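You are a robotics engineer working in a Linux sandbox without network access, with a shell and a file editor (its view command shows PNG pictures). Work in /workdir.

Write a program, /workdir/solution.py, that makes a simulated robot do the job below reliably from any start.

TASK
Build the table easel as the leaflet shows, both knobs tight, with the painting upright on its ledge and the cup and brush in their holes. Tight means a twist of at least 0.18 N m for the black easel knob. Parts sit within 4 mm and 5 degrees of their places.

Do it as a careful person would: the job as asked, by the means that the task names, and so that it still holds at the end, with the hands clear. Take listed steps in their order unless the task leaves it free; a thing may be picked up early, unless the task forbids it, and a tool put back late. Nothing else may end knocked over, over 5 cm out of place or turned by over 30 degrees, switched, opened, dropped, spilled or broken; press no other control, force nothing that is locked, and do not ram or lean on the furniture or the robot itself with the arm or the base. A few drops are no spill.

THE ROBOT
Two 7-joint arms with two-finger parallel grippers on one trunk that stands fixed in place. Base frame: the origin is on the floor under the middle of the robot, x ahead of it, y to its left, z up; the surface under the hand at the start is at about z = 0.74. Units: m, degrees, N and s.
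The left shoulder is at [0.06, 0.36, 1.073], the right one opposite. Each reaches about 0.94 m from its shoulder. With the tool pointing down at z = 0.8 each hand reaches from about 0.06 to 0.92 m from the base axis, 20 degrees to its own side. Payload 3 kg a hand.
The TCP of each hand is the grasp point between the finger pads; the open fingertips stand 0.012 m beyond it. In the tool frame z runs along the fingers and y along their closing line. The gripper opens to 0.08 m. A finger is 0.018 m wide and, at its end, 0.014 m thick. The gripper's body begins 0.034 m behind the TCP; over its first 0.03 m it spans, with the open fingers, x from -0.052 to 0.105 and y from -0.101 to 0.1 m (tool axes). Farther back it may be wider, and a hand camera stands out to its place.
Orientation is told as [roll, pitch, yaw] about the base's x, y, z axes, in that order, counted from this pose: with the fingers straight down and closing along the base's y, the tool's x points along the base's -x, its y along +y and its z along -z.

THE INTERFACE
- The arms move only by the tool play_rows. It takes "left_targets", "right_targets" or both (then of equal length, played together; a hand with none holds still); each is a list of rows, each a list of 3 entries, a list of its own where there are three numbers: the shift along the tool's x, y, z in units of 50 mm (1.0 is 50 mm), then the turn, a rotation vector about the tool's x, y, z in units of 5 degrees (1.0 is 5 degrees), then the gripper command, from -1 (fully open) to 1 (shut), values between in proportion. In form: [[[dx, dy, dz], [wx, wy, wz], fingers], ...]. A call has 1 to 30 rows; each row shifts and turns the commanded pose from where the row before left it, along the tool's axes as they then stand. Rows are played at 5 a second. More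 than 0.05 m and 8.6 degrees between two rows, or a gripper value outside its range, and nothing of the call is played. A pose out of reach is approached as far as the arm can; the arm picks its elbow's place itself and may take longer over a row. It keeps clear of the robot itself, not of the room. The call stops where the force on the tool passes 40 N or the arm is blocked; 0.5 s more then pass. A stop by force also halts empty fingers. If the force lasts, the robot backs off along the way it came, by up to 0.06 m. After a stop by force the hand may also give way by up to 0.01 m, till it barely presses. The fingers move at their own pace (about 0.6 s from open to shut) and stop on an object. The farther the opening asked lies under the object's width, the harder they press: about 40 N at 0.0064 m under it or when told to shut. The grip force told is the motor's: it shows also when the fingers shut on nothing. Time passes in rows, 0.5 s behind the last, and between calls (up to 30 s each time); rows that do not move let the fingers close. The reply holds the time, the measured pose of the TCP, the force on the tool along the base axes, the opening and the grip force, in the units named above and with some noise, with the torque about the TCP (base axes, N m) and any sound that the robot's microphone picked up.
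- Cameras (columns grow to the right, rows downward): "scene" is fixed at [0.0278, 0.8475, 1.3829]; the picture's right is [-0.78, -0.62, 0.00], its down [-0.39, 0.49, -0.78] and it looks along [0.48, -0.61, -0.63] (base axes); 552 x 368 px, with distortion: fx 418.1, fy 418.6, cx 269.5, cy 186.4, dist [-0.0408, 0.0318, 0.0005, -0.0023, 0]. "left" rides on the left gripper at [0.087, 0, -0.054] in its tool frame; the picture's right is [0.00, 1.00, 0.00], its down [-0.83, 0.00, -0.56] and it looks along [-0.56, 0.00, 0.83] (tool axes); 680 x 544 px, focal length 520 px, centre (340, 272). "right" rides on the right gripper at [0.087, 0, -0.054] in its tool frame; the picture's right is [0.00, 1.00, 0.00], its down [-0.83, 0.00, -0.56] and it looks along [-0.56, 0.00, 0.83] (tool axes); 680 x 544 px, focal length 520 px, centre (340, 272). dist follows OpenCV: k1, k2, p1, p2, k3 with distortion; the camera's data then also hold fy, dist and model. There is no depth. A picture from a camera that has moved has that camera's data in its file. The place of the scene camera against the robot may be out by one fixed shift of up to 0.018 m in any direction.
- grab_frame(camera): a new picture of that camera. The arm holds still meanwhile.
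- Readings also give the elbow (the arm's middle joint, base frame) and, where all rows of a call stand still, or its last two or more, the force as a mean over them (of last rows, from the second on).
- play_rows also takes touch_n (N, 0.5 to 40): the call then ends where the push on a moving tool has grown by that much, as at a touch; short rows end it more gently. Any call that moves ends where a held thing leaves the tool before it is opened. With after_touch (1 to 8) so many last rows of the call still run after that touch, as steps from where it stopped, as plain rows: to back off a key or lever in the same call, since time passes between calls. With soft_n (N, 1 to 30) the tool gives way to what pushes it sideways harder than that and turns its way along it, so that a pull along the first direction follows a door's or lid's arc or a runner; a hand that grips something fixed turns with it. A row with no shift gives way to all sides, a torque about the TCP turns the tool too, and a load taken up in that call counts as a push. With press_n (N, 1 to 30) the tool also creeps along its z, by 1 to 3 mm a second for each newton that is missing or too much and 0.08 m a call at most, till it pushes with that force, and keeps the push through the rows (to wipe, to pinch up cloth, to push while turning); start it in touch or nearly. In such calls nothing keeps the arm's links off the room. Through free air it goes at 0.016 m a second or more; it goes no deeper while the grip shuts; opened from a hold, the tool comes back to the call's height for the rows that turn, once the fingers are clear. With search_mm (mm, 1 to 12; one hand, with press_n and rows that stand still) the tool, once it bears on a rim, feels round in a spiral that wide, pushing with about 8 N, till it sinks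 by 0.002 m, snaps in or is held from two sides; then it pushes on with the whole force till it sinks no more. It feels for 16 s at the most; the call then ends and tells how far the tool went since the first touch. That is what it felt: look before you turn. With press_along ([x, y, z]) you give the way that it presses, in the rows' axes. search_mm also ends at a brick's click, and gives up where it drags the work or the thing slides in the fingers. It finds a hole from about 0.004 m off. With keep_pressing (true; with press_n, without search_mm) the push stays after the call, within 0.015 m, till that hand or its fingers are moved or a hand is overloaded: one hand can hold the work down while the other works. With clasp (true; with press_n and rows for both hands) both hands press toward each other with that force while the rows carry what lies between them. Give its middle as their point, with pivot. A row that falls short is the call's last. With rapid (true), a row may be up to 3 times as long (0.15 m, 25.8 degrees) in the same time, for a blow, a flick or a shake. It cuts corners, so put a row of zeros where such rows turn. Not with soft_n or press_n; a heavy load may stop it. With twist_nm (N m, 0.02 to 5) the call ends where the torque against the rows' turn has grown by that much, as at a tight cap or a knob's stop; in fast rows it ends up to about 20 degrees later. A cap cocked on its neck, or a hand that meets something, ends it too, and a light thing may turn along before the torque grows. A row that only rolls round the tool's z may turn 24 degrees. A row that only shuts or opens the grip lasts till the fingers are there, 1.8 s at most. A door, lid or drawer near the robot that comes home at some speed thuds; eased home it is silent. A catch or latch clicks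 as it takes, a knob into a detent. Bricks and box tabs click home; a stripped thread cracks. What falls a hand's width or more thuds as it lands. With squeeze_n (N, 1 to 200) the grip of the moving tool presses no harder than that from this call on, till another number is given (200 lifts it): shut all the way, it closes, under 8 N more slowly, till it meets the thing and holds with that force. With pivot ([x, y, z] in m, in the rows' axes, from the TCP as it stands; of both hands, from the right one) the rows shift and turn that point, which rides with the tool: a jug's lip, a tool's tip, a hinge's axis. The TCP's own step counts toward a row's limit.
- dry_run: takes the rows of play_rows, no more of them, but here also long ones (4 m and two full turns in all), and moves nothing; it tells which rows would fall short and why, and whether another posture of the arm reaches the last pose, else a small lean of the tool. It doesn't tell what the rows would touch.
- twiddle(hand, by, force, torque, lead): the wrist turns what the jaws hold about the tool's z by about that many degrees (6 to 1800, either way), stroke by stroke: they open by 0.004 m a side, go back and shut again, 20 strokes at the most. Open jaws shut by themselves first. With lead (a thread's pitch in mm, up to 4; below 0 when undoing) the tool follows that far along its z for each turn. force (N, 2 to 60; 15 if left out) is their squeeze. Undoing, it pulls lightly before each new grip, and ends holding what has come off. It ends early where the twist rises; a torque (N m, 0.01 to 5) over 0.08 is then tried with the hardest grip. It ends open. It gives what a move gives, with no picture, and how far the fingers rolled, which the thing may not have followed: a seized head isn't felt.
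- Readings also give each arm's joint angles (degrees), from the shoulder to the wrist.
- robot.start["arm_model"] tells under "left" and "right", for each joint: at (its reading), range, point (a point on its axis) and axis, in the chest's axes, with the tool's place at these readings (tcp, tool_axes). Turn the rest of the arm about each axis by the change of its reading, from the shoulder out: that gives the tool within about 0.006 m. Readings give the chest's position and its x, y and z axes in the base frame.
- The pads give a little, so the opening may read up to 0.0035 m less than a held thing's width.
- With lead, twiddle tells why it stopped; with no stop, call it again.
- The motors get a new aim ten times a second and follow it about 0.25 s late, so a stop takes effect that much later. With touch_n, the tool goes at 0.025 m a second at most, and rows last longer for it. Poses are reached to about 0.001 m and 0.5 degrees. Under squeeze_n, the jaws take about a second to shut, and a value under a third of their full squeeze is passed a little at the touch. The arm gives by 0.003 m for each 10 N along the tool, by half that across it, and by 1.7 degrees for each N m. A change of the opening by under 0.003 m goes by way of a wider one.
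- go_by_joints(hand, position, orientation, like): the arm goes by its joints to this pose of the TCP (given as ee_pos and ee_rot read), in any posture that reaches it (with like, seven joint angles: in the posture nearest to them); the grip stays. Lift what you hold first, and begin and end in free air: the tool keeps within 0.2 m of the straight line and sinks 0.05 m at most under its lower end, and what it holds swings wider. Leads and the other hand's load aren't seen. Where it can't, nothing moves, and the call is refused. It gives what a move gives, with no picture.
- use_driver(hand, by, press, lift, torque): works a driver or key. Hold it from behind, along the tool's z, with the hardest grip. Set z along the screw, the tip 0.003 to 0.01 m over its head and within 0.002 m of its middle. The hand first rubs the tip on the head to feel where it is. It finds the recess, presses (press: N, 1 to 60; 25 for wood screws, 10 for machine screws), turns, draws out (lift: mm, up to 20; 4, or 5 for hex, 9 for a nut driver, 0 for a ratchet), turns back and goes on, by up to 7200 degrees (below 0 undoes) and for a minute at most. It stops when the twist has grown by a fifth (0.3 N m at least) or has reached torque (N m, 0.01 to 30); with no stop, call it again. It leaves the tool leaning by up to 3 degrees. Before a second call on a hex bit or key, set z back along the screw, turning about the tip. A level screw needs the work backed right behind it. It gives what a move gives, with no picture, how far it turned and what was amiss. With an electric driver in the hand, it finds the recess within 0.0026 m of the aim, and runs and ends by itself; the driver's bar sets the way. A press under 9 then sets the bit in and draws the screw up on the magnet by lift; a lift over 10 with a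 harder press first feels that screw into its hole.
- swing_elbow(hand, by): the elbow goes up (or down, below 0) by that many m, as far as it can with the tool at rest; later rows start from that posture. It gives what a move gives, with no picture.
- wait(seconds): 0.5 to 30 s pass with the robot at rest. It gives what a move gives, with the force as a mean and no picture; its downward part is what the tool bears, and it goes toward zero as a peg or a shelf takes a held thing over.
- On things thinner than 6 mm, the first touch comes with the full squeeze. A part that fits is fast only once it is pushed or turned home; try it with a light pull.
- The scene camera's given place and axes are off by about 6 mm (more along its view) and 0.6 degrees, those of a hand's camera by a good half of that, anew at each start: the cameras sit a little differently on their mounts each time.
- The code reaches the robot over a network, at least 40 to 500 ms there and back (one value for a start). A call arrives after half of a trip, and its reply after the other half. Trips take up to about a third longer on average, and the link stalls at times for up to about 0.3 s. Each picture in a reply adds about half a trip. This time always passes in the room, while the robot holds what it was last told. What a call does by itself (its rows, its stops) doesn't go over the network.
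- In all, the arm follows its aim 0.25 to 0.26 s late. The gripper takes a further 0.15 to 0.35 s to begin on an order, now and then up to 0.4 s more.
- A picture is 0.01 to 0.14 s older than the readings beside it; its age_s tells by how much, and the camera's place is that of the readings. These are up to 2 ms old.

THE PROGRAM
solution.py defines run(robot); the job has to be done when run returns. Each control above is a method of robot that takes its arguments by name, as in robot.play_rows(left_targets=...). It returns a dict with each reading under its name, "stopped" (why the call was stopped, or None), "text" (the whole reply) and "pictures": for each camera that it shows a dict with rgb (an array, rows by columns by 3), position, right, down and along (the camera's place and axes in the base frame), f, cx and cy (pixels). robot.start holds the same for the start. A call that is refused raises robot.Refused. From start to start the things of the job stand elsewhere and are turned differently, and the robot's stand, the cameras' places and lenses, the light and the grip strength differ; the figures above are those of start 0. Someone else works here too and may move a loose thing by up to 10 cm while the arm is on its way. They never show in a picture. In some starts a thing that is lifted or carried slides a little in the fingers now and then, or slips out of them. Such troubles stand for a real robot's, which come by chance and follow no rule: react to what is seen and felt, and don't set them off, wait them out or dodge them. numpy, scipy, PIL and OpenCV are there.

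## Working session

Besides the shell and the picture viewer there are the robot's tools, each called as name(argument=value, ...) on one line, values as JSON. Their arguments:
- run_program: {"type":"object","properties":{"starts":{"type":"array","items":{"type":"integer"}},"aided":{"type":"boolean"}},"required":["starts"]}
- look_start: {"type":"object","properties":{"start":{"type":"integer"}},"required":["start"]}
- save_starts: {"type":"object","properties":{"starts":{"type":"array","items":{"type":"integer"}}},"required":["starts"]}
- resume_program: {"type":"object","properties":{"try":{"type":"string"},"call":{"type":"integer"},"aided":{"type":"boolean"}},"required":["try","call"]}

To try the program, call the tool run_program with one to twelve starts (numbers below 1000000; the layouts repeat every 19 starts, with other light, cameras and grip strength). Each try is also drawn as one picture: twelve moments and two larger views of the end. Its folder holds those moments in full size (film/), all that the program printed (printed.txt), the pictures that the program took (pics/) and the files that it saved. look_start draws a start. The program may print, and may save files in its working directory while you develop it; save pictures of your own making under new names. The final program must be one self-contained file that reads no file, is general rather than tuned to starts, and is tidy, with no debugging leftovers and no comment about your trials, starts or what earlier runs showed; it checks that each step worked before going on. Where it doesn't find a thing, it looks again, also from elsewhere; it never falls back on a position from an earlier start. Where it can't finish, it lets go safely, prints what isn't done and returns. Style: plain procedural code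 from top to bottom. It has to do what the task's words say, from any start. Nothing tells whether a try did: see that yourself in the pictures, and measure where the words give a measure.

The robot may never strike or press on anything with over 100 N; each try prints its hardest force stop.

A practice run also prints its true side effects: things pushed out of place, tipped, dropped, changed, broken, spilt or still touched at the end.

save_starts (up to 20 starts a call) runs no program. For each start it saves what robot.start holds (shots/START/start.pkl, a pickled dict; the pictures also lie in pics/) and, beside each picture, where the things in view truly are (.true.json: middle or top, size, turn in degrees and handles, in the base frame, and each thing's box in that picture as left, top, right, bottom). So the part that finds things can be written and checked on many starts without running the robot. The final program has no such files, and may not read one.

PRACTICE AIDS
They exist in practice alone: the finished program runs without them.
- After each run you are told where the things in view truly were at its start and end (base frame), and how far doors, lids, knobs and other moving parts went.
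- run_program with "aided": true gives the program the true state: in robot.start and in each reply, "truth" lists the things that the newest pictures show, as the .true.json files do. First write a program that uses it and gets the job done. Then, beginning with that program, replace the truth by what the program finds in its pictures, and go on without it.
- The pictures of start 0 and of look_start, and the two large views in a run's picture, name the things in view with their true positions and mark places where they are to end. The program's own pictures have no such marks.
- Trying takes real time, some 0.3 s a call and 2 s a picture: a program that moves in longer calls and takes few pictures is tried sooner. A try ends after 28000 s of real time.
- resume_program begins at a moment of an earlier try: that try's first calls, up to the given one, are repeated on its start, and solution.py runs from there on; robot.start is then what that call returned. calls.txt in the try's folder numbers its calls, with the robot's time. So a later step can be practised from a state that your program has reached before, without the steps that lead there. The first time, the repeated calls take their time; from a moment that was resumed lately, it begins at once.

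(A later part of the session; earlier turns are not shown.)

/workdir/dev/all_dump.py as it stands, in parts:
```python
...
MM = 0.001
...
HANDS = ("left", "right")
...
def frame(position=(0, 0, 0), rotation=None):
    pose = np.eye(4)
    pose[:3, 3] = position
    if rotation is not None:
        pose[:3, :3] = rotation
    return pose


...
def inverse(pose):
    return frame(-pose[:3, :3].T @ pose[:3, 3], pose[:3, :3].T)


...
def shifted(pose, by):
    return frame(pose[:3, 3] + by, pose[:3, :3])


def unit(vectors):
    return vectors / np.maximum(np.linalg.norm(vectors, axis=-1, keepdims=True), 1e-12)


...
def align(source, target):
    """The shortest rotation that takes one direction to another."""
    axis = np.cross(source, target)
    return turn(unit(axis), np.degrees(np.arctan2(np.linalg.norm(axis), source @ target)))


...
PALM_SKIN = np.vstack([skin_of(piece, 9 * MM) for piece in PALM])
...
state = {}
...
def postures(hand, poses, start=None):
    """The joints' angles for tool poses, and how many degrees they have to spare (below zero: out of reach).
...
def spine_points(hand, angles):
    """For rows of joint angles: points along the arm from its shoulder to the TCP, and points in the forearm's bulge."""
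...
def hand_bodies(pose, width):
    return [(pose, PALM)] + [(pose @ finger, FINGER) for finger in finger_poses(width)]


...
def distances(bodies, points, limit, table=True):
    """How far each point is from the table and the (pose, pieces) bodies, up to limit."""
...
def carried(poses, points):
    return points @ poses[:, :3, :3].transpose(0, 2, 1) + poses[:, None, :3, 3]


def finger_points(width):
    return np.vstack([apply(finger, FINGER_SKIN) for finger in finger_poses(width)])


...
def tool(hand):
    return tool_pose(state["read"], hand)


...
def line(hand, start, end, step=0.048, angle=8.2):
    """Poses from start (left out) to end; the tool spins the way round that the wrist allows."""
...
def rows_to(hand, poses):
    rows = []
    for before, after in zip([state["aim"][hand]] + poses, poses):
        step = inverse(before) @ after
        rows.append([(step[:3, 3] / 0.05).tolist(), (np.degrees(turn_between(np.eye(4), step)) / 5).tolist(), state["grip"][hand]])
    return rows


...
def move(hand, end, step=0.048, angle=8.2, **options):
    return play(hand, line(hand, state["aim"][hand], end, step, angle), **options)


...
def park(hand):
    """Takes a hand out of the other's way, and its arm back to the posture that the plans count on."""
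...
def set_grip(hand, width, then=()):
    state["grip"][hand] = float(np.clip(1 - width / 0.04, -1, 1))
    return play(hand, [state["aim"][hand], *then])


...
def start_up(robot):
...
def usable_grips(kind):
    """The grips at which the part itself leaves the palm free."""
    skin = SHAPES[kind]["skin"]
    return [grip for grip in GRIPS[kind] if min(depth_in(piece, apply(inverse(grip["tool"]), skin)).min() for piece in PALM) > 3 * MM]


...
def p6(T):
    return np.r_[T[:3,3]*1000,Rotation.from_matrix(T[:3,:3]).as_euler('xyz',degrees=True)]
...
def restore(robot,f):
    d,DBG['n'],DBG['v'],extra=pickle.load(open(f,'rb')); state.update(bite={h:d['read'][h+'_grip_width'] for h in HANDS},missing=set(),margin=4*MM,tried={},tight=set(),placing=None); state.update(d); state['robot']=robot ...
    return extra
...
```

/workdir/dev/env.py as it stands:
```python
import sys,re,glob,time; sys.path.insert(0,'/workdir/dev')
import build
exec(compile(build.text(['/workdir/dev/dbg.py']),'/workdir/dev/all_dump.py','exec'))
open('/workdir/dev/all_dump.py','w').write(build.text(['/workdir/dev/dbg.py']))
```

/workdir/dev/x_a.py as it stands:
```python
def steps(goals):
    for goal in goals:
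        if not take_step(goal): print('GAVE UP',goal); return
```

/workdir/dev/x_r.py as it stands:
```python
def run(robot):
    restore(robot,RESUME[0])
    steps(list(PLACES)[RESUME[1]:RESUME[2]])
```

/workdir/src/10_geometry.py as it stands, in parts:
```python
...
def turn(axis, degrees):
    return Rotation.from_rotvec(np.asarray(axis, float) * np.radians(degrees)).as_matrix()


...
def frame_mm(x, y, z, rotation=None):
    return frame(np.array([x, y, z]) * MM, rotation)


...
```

```bash
cd /workdir/runs; grep -B6 -A22 "rail placed: the rail is not" 046_start58/dev.txt | grep -v -E "view|anchor|swing|stroke" | sed -E 's/ cpu=.*//; s/  +/ /g; s/ T \[[^]]*\]//' | cut -c1-200; cd ../dev; cat t_fall.py t_f2.py lay.py
```

```text
 seat 2.8 mm 1.2 deg 0.93 0.93 [-0.41 1.51 0.31 -1.15 -0.08 0.17]
== call 949 done slat high t=1507
 look_at rail 0.47 [ 0.71 4.55 0.8 5.72 -0.4 0.02]
rail placed: the rail is not where it was
== call 956 trouble t=1516
 find rail 0.82 [551.64 294.36 740.34 -1. 0.05 178.61] [([0.552, 0.294, 0.746], -1.0, 0)] [138, 139, 140]
 look_at rail 0.99 [-0.94 0.48 -0.88 1.88 -0.91 -0.08]
rail placed: no grip suits the rail
== call 976 trouble t=1558
 look_at rail 0.99 [ 0.17 0.32 0.41 -0.61 -0.06 0.05]
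rail placed: no grip suits the rail
== call 987 trouble t=1578
 look_at rail 0.98 [ 0.29 -0.18 -0.16 0.04 0.03 0.01]
rail placed: no grip suits the rail
== call 1007 trouble t=1614
from lay import *
def tl(P): return np.degrees(np.arccos(np.clip(-P[2,2],-1,1)))
rng=np.random.default_rng(int(sys.argv[1]))
CASES=[('brace right',0),('brace left',1),('slat low',0),('slat high',0),('knob left',1),('knob right',2),('brush placed',0),('cup placed',1),('cup placed',2),('peg left',1),('rail placed',1),('upright left',2)]
for i in map(int,sys.argv[2:]):
  for goal,att in CASES:
    P=setup(i,goal); k=kind_of(goal); t=time.time()
    names=[n for n in P if kind_of(n)==k and n not in PLACES]; name=names[0]
    for n in names[1:]: del P[n]
    R=FALLEN[k][att]; m=SHAPES[k]
    a,b=P[name][:3,3].copy(),P['base'][:3,3]
    for _ in range(200):
        xy=a+(b-a)*rng.uniform(0,1)+rng.normal(size=3)*0.05
        Rr=turn(Z,rng.uniform(0,360))@R; pose=frame(xy-Rr@m['middle'],Rr); pose[2,3]+=0.74-apply(pose,m['corners'])[:,2].min()
        if distances(bodies_of(parts_now([name])),apply(pose,m['skin']),0.01,False).min()>0.002: break
    P[name]=pose; out=''
    for leg in range(5):
        c,name,hand,grip,s,e,spot=plan([name],goal)
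        if not np.isfinite(c): out+=' FAIL'; break
        out+=' | %.1f %s w%.0f %.1f/t%.0f>%.1f/t%.0f'%(c,hand[0],grip['width']*1000,s[0],tl(s[1]),e[0],tl(e[1]))+' d%.0f'%(e[3]*1e3)*int(e[3]>0)
        if spot is None: break
        P[name]=spot
    print(i,goal[:7],att,(xy[:2]*100).round(),out,'%.0fs'%(time.time()-t),flush=True)
from lay import *
def put(i,goal,att,xy,yaw):
    P=setup(i,goal); k=kind_of(goal); names=[n for n in P if kind_of(n)==k and n not in PLACES]; name=names[0]
    for n in names[1:]: del P[n]
    m=SHAPES[k]; Rr=turn(Z,yaw)@FALLEN[k][att]; pose=frame(np.r_[xy,0]-Rr@m['middle'],Rr); pose[2,3]+=0.74-apply(pose,m['corners'])[:,2].min(); P[name]=pose
    return name
def why2(name):
    kind=kind_of(name); bodies=bodies_of(parts_now([name])); pose=state['poses'][name]
    for g in usable_grips(kind):
        if g['cost']!=1.0 or g['width']<0.007: continue
        T=spins_of(kind,pose)@g['tool']; T=T[np.isfinite(tilt_cost(T))]
        if not len(T): continue
        f=finger_room(T,g['width']+0.012,bodies); p=palm_room(T,bodies); a={h:arm_room(h,T,bodies,spine_parked(other(h))) for h in HANDS}
        k=np.minimum(np.minimum(f*4,p),np.maximum(*a.values())).argmax()
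        if p[k]>-0.02: print('  ',p6(g['tool']).round(),'tilt %.0f f %.1f p %.1f'%(np.degrees(np.arccos(-T[k,2,2])),f[k]*1e3,p[k]*1e3),*['%s %.1f'%(h,a[h][k]*1e3) for h in HANDS])
if __name__=='__main__':
  for goal,att in [('brace left',1),('knob left',1),('knob left',2),('slat low',0),('peg left',1)]:
    print(goal,att); why2(put(0,goal,att,(0.55,-0.4),30))
from env import *
def setup(i,upto=None):
    use_start(i); state['poses'],_,state['top']=pickle.load(open(f'found{i}.pkl','rb'))
    P=state['poses']
    for n,p in P.items():
        k=kind_of(n); low=apply(p,SHAPES[k]['corners'])[:,2].min()
        lv=[0.74] if k in('base','small_tray','long_tray','leaflet') else [0.746] if k in('slat','brace','peg','brush','painting') else [0.752] if k=='upright' else [0.74,0.746,0.752]
        if k in('knob','cup'): p[:3,:3]=np.eye(3); low=p[2,3]
        p[2,3]+=min(lv,key=lambda z:abs(z-(low-0.002)))-low
    for g in PLACES if upto else []:
        if g==upto: break
        k=kind_of(g)
        if k!=kind_of(upto): del P[[n for n in P if kind_of(n)==k and n not in PLACES][0]]
        P[g]=P['base']@PLACES[g]['pose']
    return P
def why(name):
    kind=kind_of(name); bodies=bodies_of(parts_now([name])); pose=state['poses'][name]
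    for g in usable_grips(kind):
        T=spins_of(kind,pose)@g['tool']; T=T[np.isfinite(tilt_cost(T))]
        if not len(T): continue
        f=finger_room(T,g['width']+0.012,bodies); p=palm_room(T,bodies); a={h:arm_room(h,T,bodies,spine_parked(other(h))) for h in HANDS}
        k=np.minimum(np.minimum(f*4,p),np.maximum(*a.values())).argmax()
        print(p6(g['tool']).round(),'f %.1f p %.1f'%(f[k]*1e3,p[k]*1e3),*['%s %.1f (%.0f)'%(h,a[h][k]*1e3,postures(h,T[k][None])[1][0]) for h in HANDS],'max',f.max().round(4),p.max().round(4),max(x.max() for x in a.values()).round(4))
```

```bash
cd /workdir; cp -r src src_c9; cd dev; cat ed.py; cat ../src/10_geometry.py | grep -E "^def |^[A-Z]+" ; cat > t1.py <<'E'
from env import *
restore(None,'../runs/046_start57/c1097.pkl')
ch=usable_grips('slat'); A=[g for g in ch if g['width']>0.02]; B=[g for g in ch if g['width']<0.02]
flip=frame_mm(0,0,39,turn(X,180))
T=np.array([g['tool'] for g in B])
pts=np.vstack([PALM_SKIN,finger_points(0.03)])
for g in A:
    if g['tool'][0,3]<0: continue
    best=[]
    for f in (np.eye(4),flip):
        r=distances(hand_bodies(f@g['tool'],0.05),carried(T,pts),0.08,False).min(1)
        for k in np.argsort(-r):
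            if abs(T[k,0,3])<0.02: best.append((r[k],p6(T[k]).round())); break
        k=r.argmax(); best.append((r[k],p6(T[k]).round()))
    print(p6(g['tool']).round(),*['%.0f %s'%(r*1000,p) for r,p in best[:2]], '%.0f'%(best[2][0]*1000))
E
python3 t1.py; grep -h "DRY" ../runs/04[56]*/dev.txt | sed -E 's/[0-9.]+/N/g' | sort | uniq -c | sort -rn | head -8; grep -h "dry" ../runs/0*/log.txt | grep -i -E "robot|itself|other" | sed -E 's/[0-9.]+/N/g' | cut -c1-250 | sort | uniq -c | sort -rn | head
```

```text
def sub(f,a,b,cnt=1):
    f='/workdir/src/'+[x for x in __import__('os').listdir('/workdir/src') if x.startswith(f)][0] if len(f)==2 else f
    s=open(f).read(); assert a in s,(f,a); open(f,'w').write(s.replace(a,b) if cnt==0 else s.replace(a,b,cnt))
def redef(f,name,new):
    """replace top-level def `name` by new text"""
    import re
    f='/workdir/src/'+[x for x in __import__('os').listdir('/workdir/src') if x.startswith(f)][0]
    s=open(f).read(); a=s.index('\ndef %s('%name)+1
    m=re.search(r'\n\n\n|\n*\Z',s[a:]); b=a+m.start()
    open(f,'w').write(s[:a]+new.strip('\n')+s[b:] if new.strip() else s[:a]+s[b:].lstrip('\n'))
MM = 0.001
X, Y, Z = np.eye(3)
HANDS = ("left", "right")
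def turn(axis, degrees):
def frame(position=(0, 0, 0), rotation=None):
def frame_mm(x, y, z, rotation=None):
def inverse(pose):
def apply(pose, points):
def shifted(pose, by):
def unit(vectors):
def turn_between(first, second):
def gap(first, second):
def small_move(step):
def align(source, target):
def yaw_of(direction):
def wrap(degrees):
def solid(corners, edges=None):
def prism(outline, axis, low, high, sharp=True):
def box(x0, x1, y0, y1, z0, z1, sharp=True):
def circle(radius, count):
def cylinder(radius, z0, z1, x=0.0):
def rectangle(x, y, z, width, depth):
def depth_in(piece, points):
def along_line(start, end, spacing):
def skin_of(piece, spacing):
def shape(solids, lines=(), rings=(), rods=(), spacing=2.0):
[15. 10. 20. 90.  0.  0.] 0 [-15.   0.  33. 180. -32.   0.] 24 [-77.   0.  38. 180.  12. 180.] 0
[  15.   10.   20.  -90.    0. -180.] 0 [-15.   0.  33. 180. -32.   0.] 22 [-57.   0.  36. 180.  13. 180.] 0
[ 15.  13.  20.  90.   0. -20.] 13 [-15.   0.  33. 180.  20. 180.] 24 [-77.   0.  38. 180.  12. 180.] 13
[ 15.  13.  20. -90.   0. 160.] 13 [-15.   0.  33. 180.  20. 180.] 24 [-77.   0.  38. 180.  12. 180.] 13
[ 15.  13.  20.  90.   0. -30.] 14 [-15.   0.  33. 180.  20. 180.] 24 [-77.   0.  38. 180.  12. 180.] 14
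[ 15.  13.  20. -90.   0. 150.] 14 [-15.   0.  33. 180.  20. 180.] 24 [-77.   0.  38. 180.  12. 180.] 14
[ 15.  13.  20.  90.   0. -42.] 12 [-15.   0.  33. 180. -32.   0.] 24 [-77.   0.  38. 180.  12. 180.] 13
[ 15.  13.  20. -90.   0. 138.] 12 [-15.   0.  33. 180. -32.   0.] 24 [-77.   0.  38. 180.  12. 180.] 13
[40. 10. 20. 90.  0.  0.] 24 [-15.   0.  39. 180.  32. 180.] 24 [-77.   0.  38. 180.  12. 180.] 24
[  40.   10.   20.  -90.    0. -180.] 21 [-15.   0.  39. 180. -26.   0.] 24 [-77.   0.  38. 180.  12. 180.] 21
[ 40.  13.  20.  90.   0. -20.] 25 [-10.   0.  39. 180.  12. 180.] 25 [-15.   0.  39. 180.  12. 180.] 25
[ 40.  13.  20. -90.   0. 160.] 25 [-10.   0.  39. 180.  12. 180.] 25 [-15.   0.  39. 180.  12. 180.] 25
[ 40.  13.  20.  90.   0. -30.] 25 [-10.   0.  39. 180.  12. 180.] 25 [-15.   0.  39. 180.  12. 180.] 25
[ 40.  13.  20. -90.   0. 150.] 25 [-10.   0.  39. 180.  12. 180.] 25 [-15.   0.  39. 180.  12. 180.] 25
[ 40.  13.  20.  90.   0. -42.] 25 [-15.   0.  39. 180.   0. 180.] 25 [-15.   0.  39. 180.   0. 180.] 26
[ 40.  13.  20. -90.   0. 138.] 25 [-15.   0.  39. 180.   0. 180.] 25 [-15.   0.  39. 180.   0. 180.] 25
[65. 10. 20. 90.  0.  0.] 25 [-10.   0.  39. 180.  12. 180.] 25 [-15.   0.  39. 180.  12. 180.] 25
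[  65.   10.   20.  -90.    0. -180.] 25 [-10.   0.  39. 180.  12. 180.] 25 [-10.   0.  39. 180.  12. 180.] 25
[ 65.  13.  20.  90.   0. -20.] 27 [-10.   0.  39. 180.   0. 180.] 27 [-15.   0.  39. 180.   0. 180.] 27
[ 65.  13.  20. -90.   0. 160.] 27 [-10.   0.  39. 180.   0. 180.] 27 [-15.   0.  39. 180.   0. 180.] 27
[ 65.  13.  20.  90.   0. -30.] 27 [-10.   0.  39. 180.   0. 180.] 27 [-15.   0.  39. 180.   0. 180.] 27
[ 65.  13.  20. -90.   0. 150.] 27 [-10.   0.  39. 180.   0. 180.] 27 [-15.   0.  39. 180.   0. 180.] 27
[ 65.  13.  20.  90.   0. -42.] 27 [-10.   0.  39. 180.   0. 180.] 27 [-15.   0.  39. 180.   0. 180.] 27
[ 65.  13.  20. -90.   0. 138.] 27 [-10.   0.  39. 180.   0. 180.] 27 [-15.   0.  39. 180.   0. 180.] 27
      6     DRY N right hand would fall short: row N, N, N, N (row N: the arm would meet the other arm; short by N m and N degrees; another posture of the arm reaches the last p
      4     DRY N right hand would fall short: row N, N, N, N (row N: the arm would meet the other arm; short by N m and N degrees; another posture of the arm reaches the last po
      4     DRY N left hand would fall short: row N, N, N, N (row N: joint N at its end (N is at the shoulder); short by N m and N degrees; another posture of the arm reaches th
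      4     DRY N left hand would fall short: row N, N, N (row N: joint N at its end (N is at the shoulder); short by N m and N degrees; another posture of the arm reaches the la
      3     DRY N left hand would fall short: row N (row N: joint N at its end (N is at the shoulder); short by N m and N degrees; another posture of the arm reaches the last pose)
      1     DRY N right hand would fall short: row N, N, N, N, N (row N: the arm would meet the other arm; short by N m and N degrees; another posture of the arm reaches the las
      1     DRY N left hand would fall short: row N, N, N, N, N (row N: joint N at its end (N is at the shoulder); short by N m and N degrees; another posture of the arm reache
     29 N dry right right hand would fall short: row N, N, N, N (row N: the arm would meet the other arm; short by N m and N degrees; another posture of the arm reaches the last pose)
     23 N dry right right hand would fall short: row N, N, N, N, N (row N: the arm would meet the other arm; short by N m and N degrees; another posture of the arm reaches the last pose)
     10 N dry left left hand would fall short: row N, N, N, N (row N: joint N at its end (N is at the shoulder); short by N m and N degrees; another posture of the arm reaches the last pose)
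      9 N dry right right hand would fall short: row N, N, N, N, N, N, N, N, N, N, N, N, N, N, N, N, N (row N: the arm would meet the other arm; short by N m and N degrees; another posture of the arm reaches the last pose)
      9 N dry left left hand would fall short: row N, N, N (row N: joint N at its end (N is at the shoulder); short by N m and N degrees; another posture of the arm reaches the last pose)
      8 N dry right right hand would fall short: row N, N, N (row N: the arm would meet the other arm; short by N m and N degrees; another posture of the arm reaches the last pose)
      5 N dry right right hand would fall short: row N, N, N, N, N, N, N, N, N, N, N, N, N, N, N, N, N, N (row N: the arm would meet the other arm; short by N m and N degrees; another posture of the arm reaches the last pose)
      5 N dry left left hand would fall short: row N, N, N, N, N, N, N, N, N, N, N (row N: joint N at its end (N is at the shoulder); short by N m and N degrees; another posture of the arm reaches the last pose)
      4 N dry right right hand would fall short: row N, N, N, N, N, N, N, N, N, N, N, N, N, N, N, N, N, N, N (row N: the arm would meet the other arm; short by N m and N degrees; another posture of the arm reaches the last pose)
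      4 N dry left left hand would fall short: row N, N, N, N, N, N, N (row N: joint N at its end (N is at the shoulder); short by N m and N degrees; another posture of the arm reaches the last pose)
```

```bash
cd /workdir/dev; cat build.py; cat r.sh; cat > x_h.py <<'E'
def run(robot):
    start_up(robot)
    ch=usable_grips('slat')
    def pickg(x,tilt,wide):
        c=[g for g in ch if (g['width']>0.02)==wide and abs(g['tool'][0,3]-x*MM)<1e-4 and (wide or g['tool'][2,3]>0.035)]
        c=[g for g in c if abs(np.degrees(np.arcsin(-g['tool'][0,2]*np.sign(x)))-tilt)<1]
        return [g for g in c if g['tool'][0,0]*np.sign(x)>0][0]
    for (xa,ta),(xb,tb) in [((65,30),(-57,28)),((65,30),(-15,26)),((65,0),(-15,26)),((40,20),(-15,12)),((65,30),(-15,0))]:
        A,B=pickg(xa,ta,True)['tool'],pickg(-abs(xb),tb,False)['tool']
        R=align(unit(A[:3,2]+B[:3,2]),-Z)
        poses=np.array([frame((x,0,1.1),turn(Z,s)@R) for s in range(0,360,15) for x in (0.42,0.5,0.58)])
        T={'left':poses@A,'right':poses@B}
        ang={h:postures(h,T[h]) for h in HANDS}
        sp={h:spine_points(h,ang[h][0])[0][:,5:15] for h in HANDS}
        apart=np.linalg.norm(sp['left'][:,:,None]-sp['right'][:,None],axis=-1).min((1,2))
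        k=np.min([ang['left'][1]/100,ang['right'][1]/100,apart-0.2],axis=0).argmax()
        print(xa,ta,xb,tb,p6(poses[k]),ang['left'][1][k],ang['right'][1][k],apart[k],p6(T['left'][k]),p6(T['right'][k]))
        set_grip('left',0.039); set_grip('right',0.03)
        try:
            park('right'); move('left',T['left'][k]); pre=shifted(T['right'][k],-0.17*T['right'][k][:3,2]); move('right',pre)
            print('  ',robot.dry_run(right_targets=rows_to('right',line('right',pre,T['right'][k],0.01)))['text'])
            print('  ',move('right',T['right'][k],0.01,touch_n=5),p6(inverse(T['right'][k])@tool('right')),state['read']['text'][:200])
            if xb==-15 and tb==26 and ta==30: robot.grab_frame(camera='scene')
            move('right',pre,0.02)
        except Exception as e: print('EXC',e,state['read']['text'][:300])
E
cd ..; python3 dev/build.py dev/x_h.py
```

```text
import sys,glob,re
def text(extra=None,final=False):
    s=''.join(open(f).read() for f in sorted(glob.glob('/workdir/src/*.py')))
    if final: s=''.join(l for l in s.splitlines(True) if '#DBG' not in l).replace('  #FINAL','')
    else: s=re.sub(r'while (.*):  #FINAL','while False:',s)
    if extra: s+='\n\n'+''.join(open(e).read()+'\n' for e in extra)
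    return s
if __name__=='__main__':
    a=sys.argv[1:]
    if a==['final']: open('/workdir/solution.py','w').write(text(final=True))
    else: open('/workdir/solution.py','w').write(text(['/workdir/dev/dbg.py']+a))
#!/bin/bash
# r.sh RUN CALL first last
cd /workdir; printf "RESUME=('/workdir/runs/%s/c%04d.pkl',%s,%s)\n" $1 $2 $3 $4 > dev/x_res.py; python3 dev/build.py dev/x_a.py dev/x_res.py ${5:-dev/x_r.py}
```

run_program(starts=[0], aided=true)

```text
start 0: the program ran to its end; ended at 84 s after 40 calls; force stops 0; side effects: none; picture: runs/047_start0/film.png
truly, at the start (base frame, m): easel base middle [0.592, 0.234, 0.753], turned -89.0 degrees; easel upright middle [0.518, 0.648, 0.762], turned -1.0 degrees; easel brace middle [0.555, -0.13, 0.77], turned -90.0 degrees; red ledge peg middle [0.474, 0.026, 0.753], turned 0.0 degrees; easel upright middle [0.515, 0.596, 0.762], turned -1.0 degrees; easel brace middle [0.555, -0.175, 0.77], turned -90.0 degrees; red ledge peg middle [0.474, -0.056, 0.753], turned -180.0 degrees; easel ledge middle [0.607, 0.501, 0.768], turned -178.0 degrees; easel slat middle [0.53, -0.015, 0.765], turned -90.0 degrees; easel slat middle [0.575, -0.015, 0.765], turned -90.0 degrees; easel slat middle [0.62, -0.015, 0.765], turned -90.0 degrees; easel top rail middle [0.503, 0.428, 0.758], turned -3.0 degrees; flower painting middle [0.67, -0.015, 0.821], turned -90.0 degrees; teal dipper middle [0.466, -0.174, 0.763], turned -108.0 degrees; purple brush middle [0.66, -0.16, 0.823], turned -90.0 degrees; black easel knob middle [0.344, -0.06, 0.747], turned 90.0 degrees
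truly, at the end (base frame, m): easel base middle [0.592, 0.234, 0.753], turned -89.0 degrees; easel upright middle [0.518, 0.648, 0.762], turned -1.0 degrees; easel brace middle [0.555, -0.13, 0.77], turned -90.0 degrees; red ledge peg middle [0.474, 0.026, 0.753], turned 0.0 degrees; easel upright middle [0.515, 0.596, 0.762], turned -1.0 degrees; easel brace middle [0.555, -0.175, 0.77], turned -90.0 degrees; red ledge peg middle [0.474, -0.056, 0.753], turned -180.0 degrees; easel ledge middle [0.607, 0.501, 0.768], turned -178.0 degrees; easel slat middle [0.53, -0.015, 0.765], turned -90.0 degrees; easel slat middle [0.575, -0.015, 0.765], turned -90.0 degrees; easel slat middle [0.62, -0.015, 0.765], turned -90.0 degrees; easel top rail middle [0.503, 0.428, 0.758], turned -3.0 degrees; flower painting middle [0.67, -0.015, 0.821], turned -90.0 degrees; teal dipper middle [0.466, -0.174, 0.763], turned -108.0 degrees; purple brush middle [0.66, -0.16, 0.823], turned -90.0 degrees; black easel knob middle [0.344, -0.06, 0.747], turned 90.0 degrees
s in reach
   None [ 1.1   1.35 -1.56  0.17  0.2  -0.03] clock: 23.0
left_ee_pos: [0.6387, 0.0275, 1.1253]
left_ee_rot: [48.9, -19.2, -172.7]
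left_wrist_force: [0.1, -0.6, -0.4]
left_wrist_torque: [0.02, 0.0, 0.0]
left_grip_width: 0.0395
left_gripper_force:
65 30 -15 26 [ 420.      0.   1100.     43.94   -2.83   13.86] 29.583463577659302 19.449968473011296 0.3771883447146296 [ 482.91   11.3  1126.3   130.98   17.69   -8.35] [ 410.59  -30.19 1127.31  132.04   21.08  174.83]
   every row is in reach
   None [1.09 0.12 0.16 0.07 0.09 0.15] clock: 42.7
left_ee_pos: [0.4838, 0.0108, 1.1263]
left_ee_rot: [49.1, -17.4, 171.5]
left_wrist_force: [0.3, 0.4, -0.3]
left_wrist_torque: [-0.01, 0.01, 0.01]
left_grip_width: 0.0395
left_gripper_force
65 0 -15 26 [ 420.      0.   1100.     48.05   18.06  113.1 ] 15.725620013931973 48.484964585402 0.3456634108728895 [ 400.31   65.74 1099.46  138.05   18.06  113.1 ] [ 449.1     5.7  1129.44  135.     -0.    -85.93]
EXC the right arm fell short clock: 59.2
left_ee_pos: [0.4009, 0.0661, 1.0996]
left_ee_rot: [42.2, -18.2, -67.2]
left_wrist_force: [-0.3, 0.0, -0.1]
left_wrist_torque: [0.0, 0.01, -0.02]
left_grip_width: 0.0395
left_gripper_force: 0.0
left_joint angles: [-9.2, -51.3, 59.4, 156.0, 17.5, 24.9, -24.2]
left_elbow: [-0.1462, 0.2526,
40 20 -15 12 [ 420.      0.   1100.     43.85   -5.65  102.73] 17.28631965300187 51.30795845179491 0.36434696230028274 [ 416.07   37.63 1126.59  133.52    8.24   88.29] [ 450.25  -11.31 1126.51  134.67   14.21  -85.82]
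    swing 11 -> 11 [-0.03 -0.29 -0.11 -0.01 -0.06  0.08]
EXC the right arm fell short clock: 71.4
left_ee_pos: [0.4163, 0.0372, 1.1274]
left_ee_rot: [46.7, -8.3, -91.5]
left_wrist_force: [0.3, 0.0, -0.4]
left_wrist_torque: [0.03, 0.0, -0.02]
left_grip_width: 0.0395
left_gripper_force: 0.0
left_joint angles: [-4.2, -41.8, 51.4, 153.9, 9.3, 15.7, -45.6]
left_elbow: [-0.1076, 0.2831, 1.
65 30 -15 0 [ 580.      0.   1100.     40.89  -20.7    67.21] 15.731806915972625 49.52204177870013 0.3613712660984814 [ 603.01   47.34 1144.79  135.      0.     45.  ] [ 594.06  -32.44 1122.27  139.11   20.7  -112.79]
    swing 15 -> 4 [ 0.6  -0.49  0.23  0.    0.07  0.07]
EXC the right arm fell short clock: 83.8
left_ee_pos: [0.6046, 0.0459, 1.1451]
left_ee_rot: [45.2, -0.1, -134.9]
left_wrist_force: [0.0, -0.5, 0.3]
left_wrist_torque: [0.0, 0.01, 0.03]
left_grip_width: 0.0395
left_gripper_force: 0.0
left_joint angles: [32.2, -3.2, -0.4, 127.0, 38.7, 15.0, -137.0]
left_elbow: [0.114, 0.3269, 1.3
```

```bash
cd /workdir/runs/047_start0; head -12 printed.txt | cut -c1-250; grep -E "dry|short" log.txt | cut -c1-250; grep -B1 -i "reach" texts.txt | cut -c1-300 | head -20; cat calls.txt | head -50 | cut -c1-200
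```

```text
65 30 -57 28 [ 580.      0.   1100.     44.45   -1.41   29.42] 40.55209060007164 33.237673444451175 0.403477354376751 [ 638.22   27.89 1124.69  130.92   19.19    7.22] [ 542.2   -50.26 1124.29  131.47   20.91 -171.18]
   every row is in reach
   None [ 1.1   1.35 -1.56  0.17  0.2  -0.03] clock: 23.0
left_ee_pos: [0.6387, 0.0275, 1.1253]
left_ee_rot: [48.9, -19.2, -172.7]
left_wrist_force: [0.1, -0.6, -0.4]
left_wrist_torque: [0.02, 0.0, 0.0]
left_grip_width: 0.0395
left_gripper_force:
65 30 -15 26 [ 420.      0.   1100.     43.94   -2.83   13.86] 29.583463577659302 19.449968473011296 0.3771883447146296 [ 482.91   11.3  1126.3   130.98   17.69   -8.35] [ 410.59  -30.19 1127.31  132.04   21.08  174.83]
   every row is in reach
   None [1.09 0.12 0.16 0.07 0.09 0.15] clock: 42.7
3 dry right every row is in reach
11 dry right every row is in reach
19 dry right every row is in reach
27 dry right every row is in reach
34 dry right every row is in reach
right_elbow: [0.3149, -0.2468, 1.2389]
right hand out of reach, approached as far as the arm can: row 15 (row 15: the arm is stretched; short by 0.042 m and 6.0 degrees)
--
right_elbow: [0.3343, -0.2652, 1.2241]
right hand out of reach, approached as far as the arm can: row 15 (row 15: the arm is stretched; short by 0.038 m and 6.0 degrees)
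--
right_elbow: [0.3492, -0.3284, 1.2191]
right hand out of reach, approached as far as the arm can: row 14 (row 14: the arm is stretched; short by 0.029 m and 4.0 degrees)
1 1.2 s play_rows
2 2.8 s play_rows
3 2.9 s dry_run
4 7.0 s play_rows
5 11.8 s play_rows
6 15.5 s play_rows
7 15.6 s dry_run
8 23.0 s play_rows
9 26.1 s play_rows
10 26.9 s play_rows
11 27.7 s play_rows
12 27.8 s dry_run
13 30.9 s play_rows
14 32.3 s play_rows
15 35.2 s play_rows
16 35.3 s dry_run
17 42.7 s play_rows
18 42.7 s grab_frame
19 45.1 s play_rows
20 45.9 s play_rows
21 46.7 s play_rows
22 46.8 s dry_run
23 50.1 s play_rows
24 51.3 s go_by_joints
25 55.2 s play_rows
26 59.2 s play_rows
27 60.0 s play_rows
28 60.8 s play_rows
29 61.7 s swing_elbow
30 61.8 s dry_run
31 66.0 s play_rows
32 67.3 s play_rows
33 71.4 s play_rows
34 72.2 s play_rows
35 73.0 s play_rows
36 74.0 s swing_elbow
37 74.1 s dry_run
38 78.0 s play_rows
39 80.0 s play_rows
40 83.8 s play_rows
```

View /workdir/runs/047_start0/film.png

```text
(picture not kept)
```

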